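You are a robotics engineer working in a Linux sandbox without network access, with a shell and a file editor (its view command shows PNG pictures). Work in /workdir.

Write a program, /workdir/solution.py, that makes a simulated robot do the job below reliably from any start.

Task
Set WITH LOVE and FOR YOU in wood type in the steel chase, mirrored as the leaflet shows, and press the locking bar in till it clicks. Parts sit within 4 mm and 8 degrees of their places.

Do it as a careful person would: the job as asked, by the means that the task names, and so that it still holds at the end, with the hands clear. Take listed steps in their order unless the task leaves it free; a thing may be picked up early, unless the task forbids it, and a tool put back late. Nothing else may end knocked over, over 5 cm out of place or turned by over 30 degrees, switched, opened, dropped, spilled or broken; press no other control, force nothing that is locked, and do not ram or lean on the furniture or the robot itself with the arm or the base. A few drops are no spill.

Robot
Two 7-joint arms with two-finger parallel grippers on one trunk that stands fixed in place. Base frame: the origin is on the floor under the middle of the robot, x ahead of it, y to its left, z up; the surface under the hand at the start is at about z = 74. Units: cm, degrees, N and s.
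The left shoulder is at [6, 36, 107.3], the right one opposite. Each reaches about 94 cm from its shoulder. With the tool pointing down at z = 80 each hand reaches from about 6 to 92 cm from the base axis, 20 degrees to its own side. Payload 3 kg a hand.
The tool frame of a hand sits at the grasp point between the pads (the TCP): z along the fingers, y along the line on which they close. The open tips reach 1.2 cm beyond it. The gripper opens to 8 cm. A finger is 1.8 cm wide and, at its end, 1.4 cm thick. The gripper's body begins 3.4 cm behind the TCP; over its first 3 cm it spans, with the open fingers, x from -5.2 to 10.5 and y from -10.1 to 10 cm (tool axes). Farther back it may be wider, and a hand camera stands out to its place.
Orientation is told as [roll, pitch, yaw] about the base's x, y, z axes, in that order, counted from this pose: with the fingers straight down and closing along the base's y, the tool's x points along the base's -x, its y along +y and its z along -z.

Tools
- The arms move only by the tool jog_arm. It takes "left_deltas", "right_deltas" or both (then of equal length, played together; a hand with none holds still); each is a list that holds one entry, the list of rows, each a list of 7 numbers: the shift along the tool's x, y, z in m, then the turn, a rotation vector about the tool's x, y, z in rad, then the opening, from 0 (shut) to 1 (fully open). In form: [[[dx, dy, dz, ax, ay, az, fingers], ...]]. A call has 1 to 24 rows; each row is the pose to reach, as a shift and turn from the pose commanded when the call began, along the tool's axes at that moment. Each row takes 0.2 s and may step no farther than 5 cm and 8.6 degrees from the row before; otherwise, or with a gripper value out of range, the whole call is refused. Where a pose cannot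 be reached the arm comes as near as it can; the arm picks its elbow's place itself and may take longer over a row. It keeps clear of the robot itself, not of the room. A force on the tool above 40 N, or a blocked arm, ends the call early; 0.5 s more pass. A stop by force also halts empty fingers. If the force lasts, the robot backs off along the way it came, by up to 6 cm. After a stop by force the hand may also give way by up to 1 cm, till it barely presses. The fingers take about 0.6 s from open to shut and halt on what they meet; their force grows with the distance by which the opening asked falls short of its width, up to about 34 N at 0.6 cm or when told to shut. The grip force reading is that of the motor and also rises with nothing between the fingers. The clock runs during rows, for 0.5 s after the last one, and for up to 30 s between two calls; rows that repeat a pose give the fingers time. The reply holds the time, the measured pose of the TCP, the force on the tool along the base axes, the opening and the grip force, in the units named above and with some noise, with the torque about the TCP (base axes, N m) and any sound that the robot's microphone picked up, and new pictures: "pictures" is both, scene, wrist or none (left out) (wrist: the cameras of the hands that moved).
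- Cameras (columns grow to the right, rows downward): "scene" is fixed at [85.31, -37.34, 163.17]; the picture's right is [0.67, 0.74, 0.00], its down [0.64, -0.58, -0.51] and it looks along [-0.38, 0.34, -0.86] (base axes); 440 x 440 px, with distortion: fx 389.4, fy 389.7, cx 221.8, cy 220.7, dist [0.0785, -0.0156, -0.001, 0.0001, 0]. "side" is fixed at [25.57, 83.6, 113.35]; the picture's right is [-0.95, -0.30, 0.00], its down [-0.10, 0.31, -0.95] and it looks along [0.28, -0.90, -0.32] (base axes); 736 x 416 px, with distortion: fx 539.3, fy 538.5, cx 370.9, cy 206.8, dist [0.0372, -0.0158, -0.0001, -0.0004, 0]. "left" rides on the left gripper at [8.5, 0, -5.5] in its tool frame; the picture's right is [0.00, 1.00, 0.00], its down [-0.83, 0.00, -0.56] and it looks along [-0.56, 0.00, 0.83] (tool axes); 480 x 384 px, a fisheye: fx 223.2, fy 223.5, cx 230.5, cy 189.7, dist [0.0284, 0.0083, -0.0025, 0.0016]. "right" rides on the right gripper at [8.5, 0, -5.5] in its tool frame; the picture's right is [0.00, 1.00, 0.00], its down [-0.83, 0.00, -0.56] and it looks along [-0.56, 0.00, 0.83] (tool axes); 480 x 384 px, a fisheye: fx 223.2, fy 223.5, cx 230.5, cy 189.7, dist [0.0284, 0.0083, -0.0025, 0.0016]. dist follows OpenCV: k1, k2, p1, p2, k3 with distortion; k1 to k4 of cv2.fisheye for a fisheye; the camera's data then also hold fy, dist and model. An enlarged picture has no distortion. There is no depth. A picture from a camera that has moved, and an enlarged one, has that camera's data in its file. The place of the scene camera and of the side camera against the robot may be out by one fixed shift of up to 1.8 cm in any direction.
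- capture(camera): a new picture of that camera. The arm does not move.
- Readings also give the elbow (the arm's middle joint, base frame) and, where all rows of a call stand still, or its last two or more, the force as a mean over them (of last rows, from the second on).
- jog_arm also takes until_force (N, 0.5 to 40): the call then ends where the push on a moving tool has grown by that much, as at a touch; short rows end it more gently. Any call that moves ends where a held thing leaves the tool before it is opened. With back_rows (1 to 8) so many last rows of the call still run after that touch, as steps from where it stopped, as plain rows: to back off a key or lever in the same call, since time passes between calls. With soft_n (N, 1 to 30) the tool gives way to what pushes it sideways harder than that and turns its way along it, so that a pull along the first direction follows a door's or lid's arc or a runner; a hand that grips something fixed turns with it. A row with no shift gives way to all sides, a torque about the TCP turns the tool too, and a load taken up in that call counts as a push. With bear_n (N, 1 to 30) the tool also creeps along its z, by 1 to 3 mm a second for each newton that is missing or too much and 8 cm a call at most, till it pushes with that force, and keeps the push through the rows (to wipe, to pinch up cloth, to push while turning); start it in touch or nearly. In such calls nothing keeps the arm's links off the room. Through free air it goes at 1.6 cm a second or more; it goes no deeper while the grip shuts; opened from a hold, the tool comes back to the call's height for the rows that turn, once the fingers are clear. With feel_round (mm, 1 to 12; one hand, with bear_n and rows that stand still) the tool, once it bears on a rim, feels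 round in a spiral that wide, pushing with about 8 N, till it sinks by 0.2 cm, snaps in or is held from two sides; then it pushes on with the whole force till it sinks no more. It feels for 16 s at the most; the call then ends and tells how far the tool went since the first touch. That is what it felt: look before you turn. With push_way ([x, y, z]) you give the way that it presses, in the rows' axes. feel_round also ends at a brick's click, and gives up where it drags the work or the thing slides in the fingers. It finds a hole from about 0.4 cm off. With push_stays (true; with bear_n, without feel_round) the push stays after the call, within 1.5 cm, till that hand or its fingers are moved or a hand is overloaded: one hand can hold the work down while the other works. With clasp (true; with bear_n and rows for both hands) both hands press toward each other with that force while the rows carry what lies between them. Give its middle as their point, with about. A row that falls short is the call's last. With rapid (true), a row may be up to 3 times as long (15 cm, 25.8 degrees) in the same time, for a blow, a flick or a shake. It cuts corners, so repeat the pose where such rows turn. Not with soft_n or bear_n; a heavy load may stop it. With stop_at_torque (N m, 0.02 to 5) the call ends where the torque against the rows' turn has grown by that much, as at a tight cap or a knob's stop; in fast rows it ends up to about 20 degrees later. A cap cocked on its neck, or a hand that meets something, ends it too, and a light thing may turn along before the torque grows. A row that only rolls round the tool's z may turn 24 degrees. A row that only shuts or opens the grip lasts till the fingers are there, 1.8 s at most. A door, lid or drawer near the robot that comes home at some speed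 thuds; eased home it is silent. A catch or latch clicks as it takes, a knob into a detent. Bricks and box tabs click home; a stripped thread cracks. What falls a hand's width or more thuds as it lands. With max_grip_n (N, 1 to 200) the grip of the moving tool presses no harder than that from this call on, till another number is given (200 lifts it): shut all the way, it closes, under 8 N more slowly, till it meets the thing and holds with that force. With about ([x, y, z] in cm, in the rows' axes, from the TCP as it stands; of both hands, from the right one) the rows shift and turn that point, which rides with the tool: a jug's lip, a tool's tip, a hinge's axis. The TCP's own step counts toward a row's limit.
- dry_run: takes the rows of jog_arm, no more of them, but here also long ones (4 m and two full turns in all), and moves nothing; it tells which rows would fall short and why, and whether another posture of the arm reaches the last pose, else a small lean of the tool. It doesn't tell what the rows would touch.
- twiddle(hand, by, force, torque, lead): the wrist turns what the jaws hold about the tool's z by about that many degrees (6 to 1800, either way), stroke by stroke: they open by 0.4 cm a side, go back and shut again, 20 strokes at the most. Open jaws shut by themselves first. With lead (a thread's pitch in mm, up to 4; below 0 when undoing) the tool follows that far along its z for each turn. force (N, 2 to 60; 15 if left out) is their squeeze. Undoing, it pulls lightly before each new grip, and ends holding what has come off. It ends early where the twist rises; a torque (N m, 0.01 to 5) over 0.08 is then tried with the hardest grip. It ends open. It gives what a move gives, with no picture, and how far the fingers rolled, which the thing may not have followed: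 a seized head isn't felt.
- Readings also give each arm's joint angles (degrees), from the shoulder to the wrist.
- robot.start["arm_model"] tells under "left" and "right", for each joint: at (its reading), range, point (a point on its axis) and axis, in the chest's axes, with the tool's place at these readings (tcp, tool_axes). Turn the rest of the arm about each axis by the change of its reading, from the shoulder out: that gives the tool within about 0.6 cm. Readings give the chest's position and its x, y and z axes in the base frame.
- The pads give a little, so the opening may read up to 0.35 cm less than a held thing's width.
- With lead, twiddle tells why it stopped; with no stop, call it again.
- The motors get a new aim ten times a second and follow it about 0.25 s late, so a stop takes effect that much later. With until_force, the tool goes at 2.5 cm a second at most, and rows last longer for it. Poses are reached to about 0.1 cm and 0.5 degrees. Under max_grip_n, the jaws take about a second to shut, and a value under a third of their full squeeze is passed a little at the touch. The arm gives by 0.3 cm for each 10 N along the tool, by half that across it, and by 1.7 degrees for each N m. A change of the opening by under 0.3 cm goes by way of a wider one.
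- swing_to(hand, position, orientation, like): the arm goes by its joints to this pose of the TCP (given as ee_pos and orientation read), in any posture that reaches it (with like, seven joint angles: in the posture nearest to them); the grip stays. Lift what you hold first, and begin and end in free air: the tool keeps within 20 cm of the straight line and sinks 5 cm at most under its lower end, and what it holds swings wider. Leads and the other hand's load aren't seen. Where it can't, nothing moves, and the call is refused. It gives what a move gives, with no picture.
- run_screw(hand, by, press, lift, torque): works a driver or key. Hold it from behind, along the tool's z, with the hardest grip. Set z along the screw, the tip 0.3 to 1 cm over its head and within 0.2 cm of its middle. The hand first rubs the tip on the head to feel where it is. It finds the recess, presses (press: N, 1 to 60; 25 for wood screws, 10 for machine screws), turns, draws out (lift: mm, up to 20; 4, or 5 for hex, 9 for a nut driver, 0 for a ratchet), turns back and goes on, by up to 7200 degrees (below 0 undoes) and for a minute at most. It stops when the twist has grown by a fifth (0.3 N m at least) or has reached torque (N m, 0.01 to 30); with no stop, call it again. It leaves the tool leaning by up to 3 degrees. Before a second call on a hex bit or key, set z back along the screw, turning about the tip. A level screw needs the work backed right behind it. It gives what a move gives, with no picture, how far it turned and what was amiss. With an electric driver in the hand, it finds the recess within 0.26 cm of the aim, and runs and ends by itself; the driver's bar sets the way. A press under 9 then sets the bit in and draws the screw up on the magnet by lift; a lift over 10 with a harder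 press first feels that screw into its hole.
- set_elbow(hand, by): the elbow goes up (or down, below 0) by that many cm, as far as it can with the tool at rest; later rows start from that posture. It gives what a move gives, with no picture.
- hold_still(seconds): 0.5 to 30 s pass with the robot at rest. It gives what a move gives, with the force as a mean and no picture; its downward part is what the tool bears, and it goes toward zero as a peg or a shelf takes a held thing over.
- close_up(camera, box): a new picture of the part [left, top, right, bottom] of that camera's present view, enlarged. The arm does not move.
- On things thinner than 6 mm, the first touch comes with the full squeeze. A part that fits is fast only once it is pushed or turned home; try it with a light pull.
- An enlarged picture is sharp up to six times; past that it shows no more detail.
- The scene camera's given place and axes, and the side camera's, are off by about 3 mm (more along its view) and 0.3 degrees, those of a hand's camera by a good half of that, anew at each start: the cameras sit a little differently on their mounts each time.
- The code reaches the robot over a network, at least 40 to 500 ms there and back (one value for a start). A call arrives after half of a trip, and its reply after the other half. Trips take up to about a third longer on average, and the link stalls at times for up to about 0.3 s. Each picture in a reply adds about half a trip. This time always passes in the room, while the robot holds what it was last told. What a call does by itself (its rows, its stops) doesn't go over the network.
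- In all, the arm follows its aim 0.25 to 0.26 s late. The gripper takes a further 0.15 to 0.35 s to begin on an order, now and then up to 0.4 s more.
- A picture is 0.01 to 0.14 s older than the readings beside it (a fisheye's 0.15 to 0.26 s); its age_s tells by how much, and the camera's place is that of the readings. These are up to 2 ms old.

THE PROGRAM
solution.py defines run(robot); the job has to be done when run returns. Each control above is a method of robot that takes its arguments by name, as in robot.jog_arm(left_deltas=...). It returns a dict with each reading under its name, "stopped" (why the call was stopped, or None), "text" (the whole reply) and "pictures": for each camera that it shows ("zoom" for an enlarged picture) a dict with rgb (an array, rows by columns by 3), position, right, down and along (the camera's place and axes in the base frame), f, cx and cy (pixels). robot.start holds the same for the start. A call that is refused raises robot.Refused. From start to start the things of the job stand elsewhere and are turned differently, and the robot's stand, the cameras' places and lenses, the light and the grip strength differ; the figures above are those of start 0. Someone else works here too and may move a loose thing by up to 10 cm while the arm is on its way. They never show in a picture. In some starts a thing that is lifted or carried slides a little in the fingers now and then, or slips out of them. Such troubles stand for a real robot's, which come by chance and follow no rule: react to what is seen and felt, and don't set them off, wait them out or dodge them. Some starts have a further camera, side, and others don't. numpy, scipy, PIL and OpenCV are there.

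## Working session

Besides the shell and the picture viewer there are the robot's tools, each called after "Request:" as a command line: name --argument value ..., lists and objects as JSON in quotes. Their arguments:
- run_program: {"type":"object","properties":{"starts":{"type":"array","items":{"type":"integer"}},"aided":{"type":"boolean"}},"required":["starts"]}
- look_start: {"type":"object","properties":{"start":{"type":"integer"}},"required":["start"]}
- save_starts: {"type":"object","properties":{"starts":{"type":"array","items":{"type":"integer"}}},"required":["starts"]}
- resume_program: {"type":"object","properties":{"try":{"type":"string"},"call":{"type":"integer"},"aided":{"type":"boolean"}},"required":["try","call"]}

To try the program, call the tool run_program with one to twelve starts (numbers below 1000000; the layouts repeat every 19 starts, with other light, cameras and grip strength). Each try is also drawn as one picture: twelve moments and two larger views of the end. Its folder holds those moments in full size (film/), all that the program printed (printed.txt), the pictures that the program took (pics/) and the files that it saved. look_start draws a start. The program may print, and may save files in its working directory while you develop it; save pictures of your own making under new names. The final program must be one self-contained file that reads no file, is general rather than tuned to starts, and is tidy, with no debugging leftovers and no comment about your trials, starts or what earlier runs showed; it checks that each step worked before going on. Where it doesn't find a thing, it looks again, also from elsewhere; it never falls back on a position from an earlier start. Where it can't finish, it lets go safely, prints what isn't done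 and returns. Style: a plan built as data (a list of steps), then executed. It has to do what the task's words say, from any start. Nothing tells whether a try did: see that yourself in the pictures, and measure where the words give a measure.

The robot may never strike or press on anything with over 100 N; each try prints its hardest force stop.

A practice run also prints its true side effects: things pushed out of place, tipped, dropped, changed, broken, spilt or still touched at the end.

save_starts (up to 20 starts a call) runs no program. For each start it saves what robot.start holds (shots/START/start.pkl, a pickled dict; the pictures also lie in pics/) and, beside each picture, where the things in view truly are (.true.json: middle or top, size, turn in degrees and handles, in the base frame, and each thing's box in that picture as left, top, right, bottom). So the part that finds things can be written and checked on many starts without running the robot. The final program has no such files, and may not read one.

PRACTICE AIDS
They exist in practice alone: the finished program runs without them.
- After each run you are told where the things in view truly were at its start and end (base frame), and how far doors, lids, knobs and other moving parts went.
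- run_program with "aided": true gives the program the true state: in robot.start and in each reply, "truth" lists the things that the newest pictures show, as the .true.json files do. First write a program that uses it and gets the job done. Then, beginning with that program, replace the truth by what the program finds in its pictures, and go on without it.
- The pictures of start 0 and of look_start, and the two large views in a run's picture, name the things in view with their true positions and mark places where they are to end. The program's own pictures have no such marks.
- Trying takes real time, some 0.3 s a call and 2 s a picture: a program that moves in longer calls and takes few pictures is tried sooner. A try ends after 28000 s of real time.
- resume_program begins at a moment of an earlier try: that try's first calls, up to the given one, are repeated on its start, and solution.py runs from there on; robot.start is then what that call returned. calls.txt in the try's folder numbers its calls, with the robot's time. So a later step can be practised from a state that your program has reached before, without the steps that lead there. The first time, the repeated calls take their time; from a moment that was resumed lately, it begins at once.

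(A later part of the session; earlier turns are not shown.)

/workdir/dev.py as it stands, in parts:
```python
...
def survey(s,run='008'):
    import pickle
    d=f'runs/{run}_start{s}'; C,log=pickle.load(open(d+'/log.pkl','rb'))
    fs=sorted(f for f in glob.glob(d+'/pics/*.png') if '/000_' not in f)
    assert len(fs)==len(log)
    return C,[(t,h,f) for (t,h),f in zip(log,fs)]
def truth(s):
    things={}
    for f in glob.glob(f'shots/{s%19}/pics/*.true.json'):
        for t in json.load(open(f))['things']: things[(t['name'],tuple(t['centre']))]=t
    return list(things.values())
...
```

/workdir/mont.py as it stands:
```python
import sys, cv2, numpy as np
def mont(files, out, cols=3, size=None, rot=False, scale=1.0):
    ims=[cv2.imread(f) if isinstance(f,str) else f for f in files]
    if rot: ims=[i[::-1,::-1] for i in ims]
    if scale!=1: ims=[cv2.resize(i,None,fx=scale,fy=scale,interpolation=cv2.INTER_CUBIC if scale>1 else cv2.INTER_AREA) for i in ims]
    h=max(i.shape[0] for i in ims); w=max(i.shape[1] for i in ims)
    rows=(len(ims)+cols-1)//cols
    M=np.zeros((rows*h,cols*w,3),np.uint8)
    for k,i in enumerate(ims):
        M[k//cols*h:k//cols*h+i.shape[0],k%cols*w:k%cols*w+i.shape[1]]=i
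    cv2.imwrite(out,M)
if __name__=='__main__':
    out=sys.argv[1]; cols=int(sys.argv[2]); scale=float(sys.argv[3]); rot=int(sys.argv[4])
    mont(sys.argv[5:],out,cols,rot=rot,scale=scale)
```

```bash
cd /workdir; cat t11.py; python3 - <<'E'
from dev import *
C,L=survey(0)
fs=[f for t,h,f in L if t in('overview','S1f','S3f','S2f','CC1','CC2','CC3','CC4') ]
print([(t,h) for t,h,f in L if t in('overview','S1f','S3f','S2f','CC1','CC2','CC3','CC4') ])
mont(fs[:12],'w/m.png',4,scale=0.9)
E
```

```text
from dev import *
import sol,time,sys,pickle
np.set_printoptions(precision=2,suppress=True,linewidth=200)
def show(b,vs):
    out=[]
    for v in vs[:4]:
        im=v.rgb[:,:,::-1].copy(); im[~v.usable]//=2
        if b is not None:
            L=b.labels(v)
            for k,c in((1,(0,255,0)),):
                cs,_=cv2.findContours((L==k).astype(np.uint8),cv2.RETR_LIST,cv2.CHAIN_APPROX_NONE); cv2.drawContours(im,cs,-1,c,1)
        out.append(im[20:-20,20:-20])
    return np.hstack(out+[np.zeros_like(out[0])]*(4-len(out)))
for s in map(int,sys.argv[1:]):
    V,ch,E=cached(s); W=[v for v in V if v.fisheye is not None]; t=time.time()
    m=sol.find_mat(W,ch); print(s,m.pose.p-ch.p,m.half,round(sol.heading(m.pose.R[:,0]),1))
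    grid=sol.level_grid(m.pose.p[:2]+[3,0],(26,48),ch.p[2]-2.1+0.6,0.25); floor=np.where(m.covers(grid),ch.p[2]-1.2,ch.p[2]-2.1); grid[...,2]=floor+0.6
    ok=~((grid[...,0]>ch.p[0]+15.3)&(abs(grid[...,1]-ch.p[1])<23)); known=[]; ims=[]
    while True:
        votes=sol.block_votes(W,grid,known)*ok; i=np.unravel_index(votes.argmax(),votes.shape)
        if votes[i]<0.15: break
        seed=grid[i]; vs=sol.cut_views([v for v in V if v.tag[0]=='S'],seed+[0,0,.5],known)
        R=sol.identify(vs,seed,floor[i]) if vs else []
        ok&=np.linalg.norm(grid-seed,axis=-1)>0.8
        if not R: print('none',seed,round(votes[i],2),len(vs)); continue
        g,b=R[0]; mf=b.misfit(vs); riv=[(round(float(g-g2),2),b2.sort) for g2,b2 in R if not sol.same_way_up(b,b2)][:2]
        T=[u for u in truth(s) if np.linalg.norm(np.array(u['centre'])-b.pose.p)<1]
        print(f"{votes[i]:.2f} n{len(vs)} {b.sort:5} mf{mf:.2f}",b.pose.p,round(np.degrees(np.arccos(b.pose.R[2,2]))),round(sol.heading(b.pose.R[:,0])),*[f'{a}:{n}' for a,n in riv],'|',*[(u['name'].replace('letter ','')[:-6],u['tilt'],u['yaw']) for u in T])
        ims.append(show(b,vs))
        if mf<0.35: known.append(b)
    pickle.dump([(b.sort,b.pose.p,b.pose.R,b.misfit(sol.cut_views([v for v in V if v.tag[0]=='S'],b.pose.p,[o for o in known if o is not b]))) for b in known],open(f'w/blocks{s}.pkl','wb'))
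    print(len(known),time.time()-t); mont(ims,f'w/b{s}.png',3)
[('overview', 'right'), ('S1f', 'right'), ('S3f', 'right'), ('S2f', 'right'), ('CC1', 'right'), ('CC2', 'right'), ('CC3', 'right'), ('CC4', 'right'), ('S1f', 'left'), ('S3f', 'left'), ('S2f', 'left'), ('CC1', 'left'), ('CC2', 'left'), ('CC3', 'left'), ('CC4', 'left')]
```

View /workdir/w/m.png

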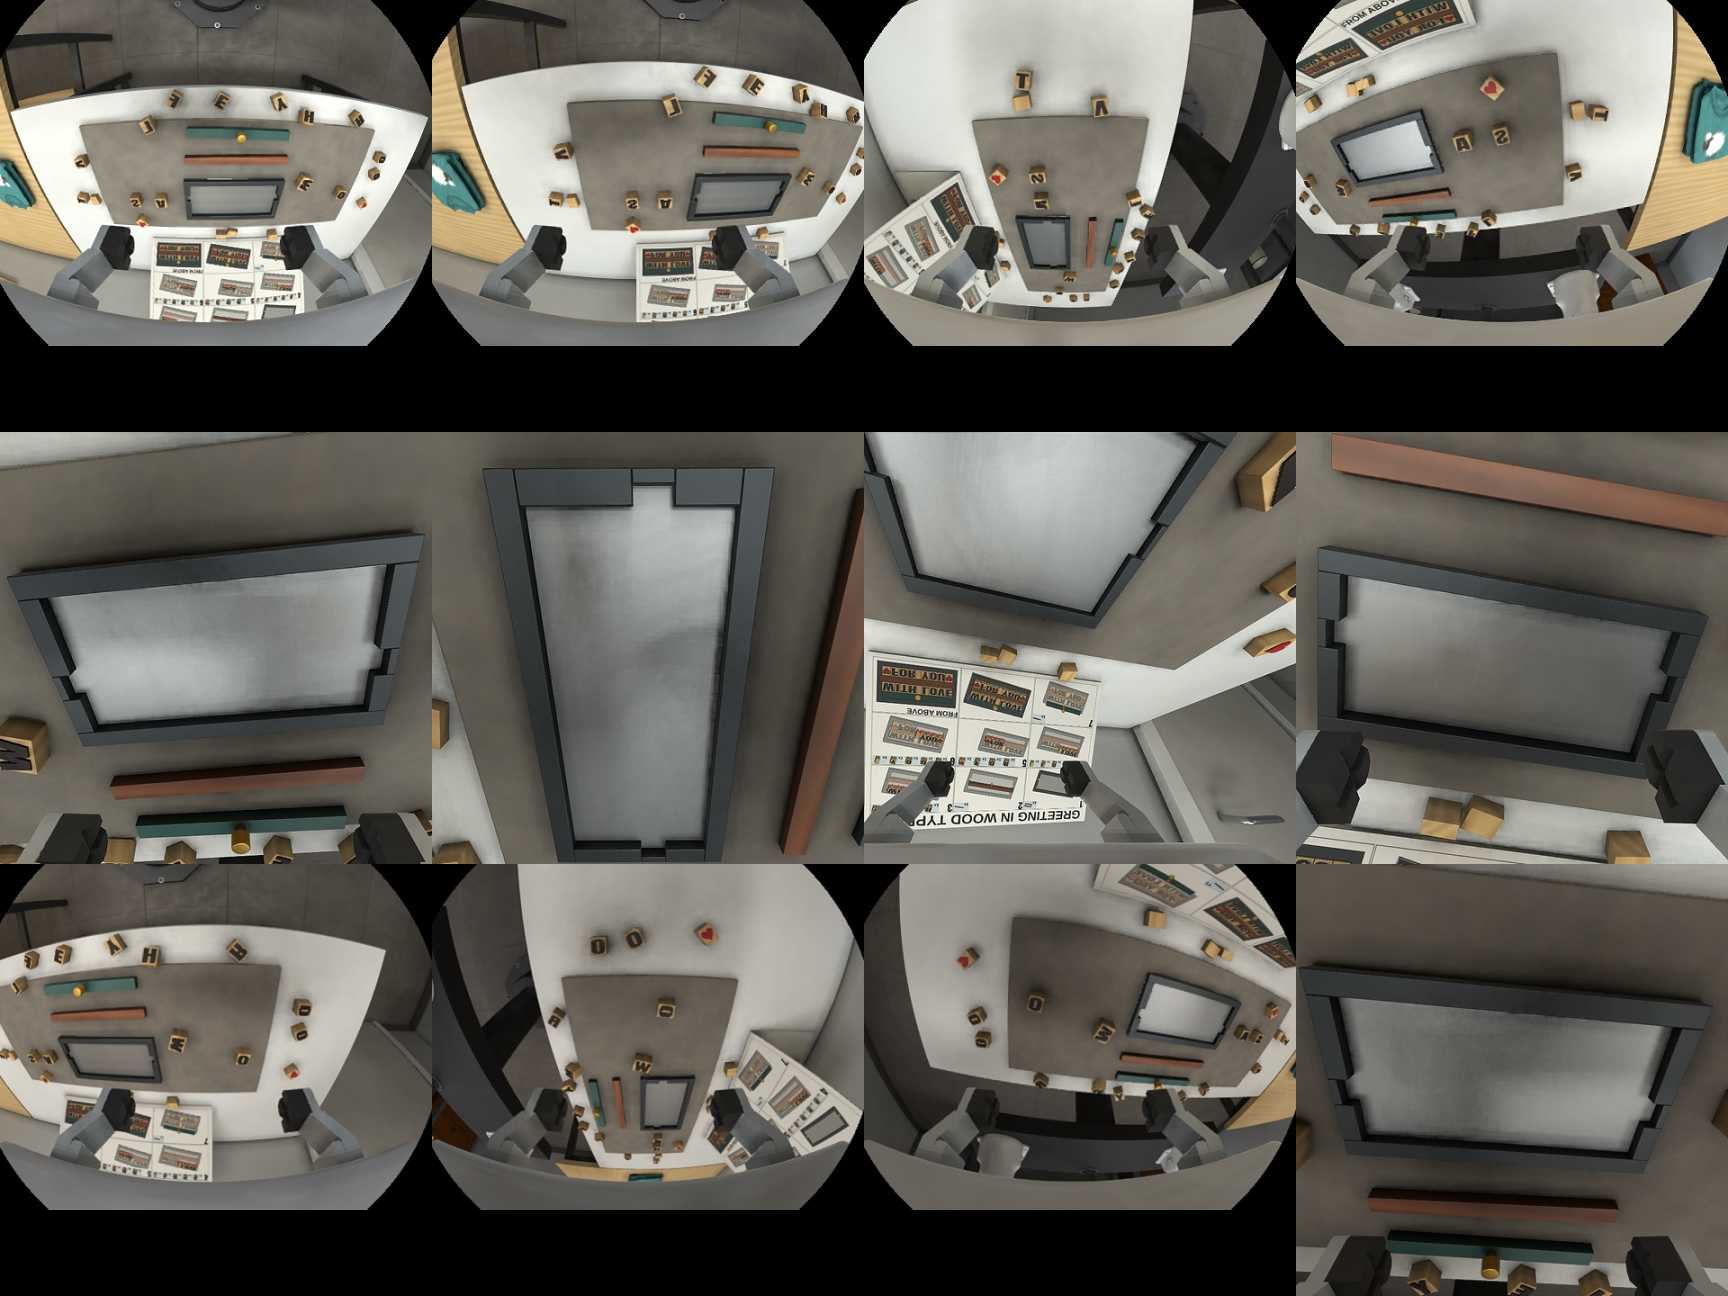

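```bash
cd /workdir; python3 - <<'E'
from dev import *
for s in range(19):
    T=truth(s)
    b=[t for t in T if 'bar' in t['name']]
    print(s,[(t['name'][:4],t['centre'],t['yaw'],t['tilt']) for t in b],[ (t['name'].replace('letter ','')[:-6],t['tilt']) for t in T if t['tilt']>3 and 'bar' not in t['name']])
ims=[cv2.resize(cv2.imread(f)[100:400,60:400],None,fx=1.1,fy=1.1) for s in range(19) for f in glob.glob(f'shots/{s}/pics/*scene.png')]
mont(ims,'w/m.png',5)
E
grep -h -A3 "stopped in row" runs/00*/calls.txt runs/00*/printed.txt | head -12 | cut -c1-500
```

```text
0 [('spac', [52.9, 0.5, 75.5], -89.0, 0)] [('i', 90), ('h', 27), ('space', 90)]
1 [('spac', [27.2, -8.0, 74.6], -99.0, 0)] []
2 [('spac', [42.9, -4.5, 75.5], -89.0, 0)] [('h', 25), ('o', 90), ('e', 90)]
3 [('spac', [37.9, 0.5, 75.5], -89.0, 0)] []
4 [('spac', [39.2, -25.1, 74.6], 88.0, 0)] [('v', 90), ('r', 23)]
5 [('spac', [52.9, 0.5, 75.5], -89.0, 0)] [('t', 27)]
6 [('spac', [38.6, -0.3, 75.5], 97.0, 0)] [('w', 18), ('t', 25), ('e', 23), ('o', 90)]
7 [('spac', [52.9, 0.5, 75.5], -89.0, 0)] [('w', 16), ('t', 90), ('f', 90), ('y', 25)]
8 [('spac', [31.4, 2.1, 74.6], -88.0, 0)] [('t', 90), ('h', 90), ('o', 90), ('r', 90)]
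9 [('spac', [42.9, 0.5, 75.5], -89.0, 0)] [('w', 21), ('t', 90), ('l', 90), ('o', 90)]
10 [('spac', [44.5, -2.2, 75.5], 93.0, 0)] [('f', 90), ('o', 90), ('r', 90)]
11 [('spac', [47.9, -4.5, 75.5], -89.0, 0)] [('t', 90)]
12 [('spac', [47.7, 7.5, 75.5], 101.0, 0)] [('h', 90), ('f', 90)]
13 [('spac', [47.9, -4.5, 75.5], -89.0, 0)] []
14 [('spac', [42.9, 0.5, 75.5], -89.0, 0)] [('h', 90), ('e', 90)]
15 [('spac', [41.9, -11.2, 75.5], -89.0, 0)] [('i', 90), ('t', 90)]
16 [('spac', [40.2, -2.3, 75.5], 89.0, 0)] []
17 [('spac', [37.9, 0.5, 75.5], -89.0, 0)] [('w', 90)]
18 [('spac', [49.5, 15.9, 75.5], -6.0, 0)] []
STOP stopped in row 8 (right hand): the force on the tool changed by as much as was asked; the commanded pose now lies on the row's line, as far along as the tool got
0 0 0 z 1.23 [ 0.9  0.1 -0.4] [0.0, 0.01, -0.02] [0.0, 0.1, 0.1] [-0.3, 60.4, -4.9, 72.2, 5.8, 47.7, -6.7] 2.53
STOP stopped in row 18 (right hand): the force on the tool changed by as much as was asked; the commanded pose now lies on the row's line, as far along as the tool got
0 -15 0 z 1.41 [0.2 0.2 0.3] [-0.03, -0.03, 0.02] [0.0, -15.0, 0.1] [-1.4, 54.8, -2.7, 88.1, 7.6, 22.3, -9.4] 2.53
STOP stopped in row 17 (right hand): the force on the tool changed by as much as was asked; the commanded pose now lies on the row's line, as far along as the tool got
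0 -20 0 z 1.47 [-0.4 -0.1 -0.1] [-0.01, -0.01, 0.04] [0.0, -20.0, -0.1] [-2.3, 54.3, -1.3, 91.5, 8.0, 14.3, -10.1] 2.53
STOP stopped in row 17 (right hand): the force on the tool changed by as much as was asked; the commanded pose now lies on the row's line, as far along as the tool got
0 -25 0 z 1.49 [0.  0.  0.3] [-0.02, 0.0, 0.0] [-0.1, -25.2, -0.1] [-3.6, 54.3, 0.5, 94.4, 8.3, 6.2, -11.3] 2.53
STOP stopped in row 17 (right hand): the force on the tool changed by as much as was asked; the commanded pose now lies on the row's line, as far along as the tool got
0 -30 0 z 1.52 [0.2 0.6 0.8] [0.0, 0.02, 0.0] [0.1, -30.0, -0.2] [-5.6, 54.7, 3.0, 96.6, 8.4, -1.1, -12.9] 2.53
STOP stopped in row 18 (right hand): the force on the tool changed by as much as was asked; the commanded pose now lies on the row's line, as far along as the tool got
0 -35 0 z 1.5 [-0.3  0.   0.4] [-0.01, 0.0, 0.0] [0.0, -34.9, 0.4] [-8.3, 55.9, 6.0, 97.9, 7.2, -8.4, -14.4] 2.53
```

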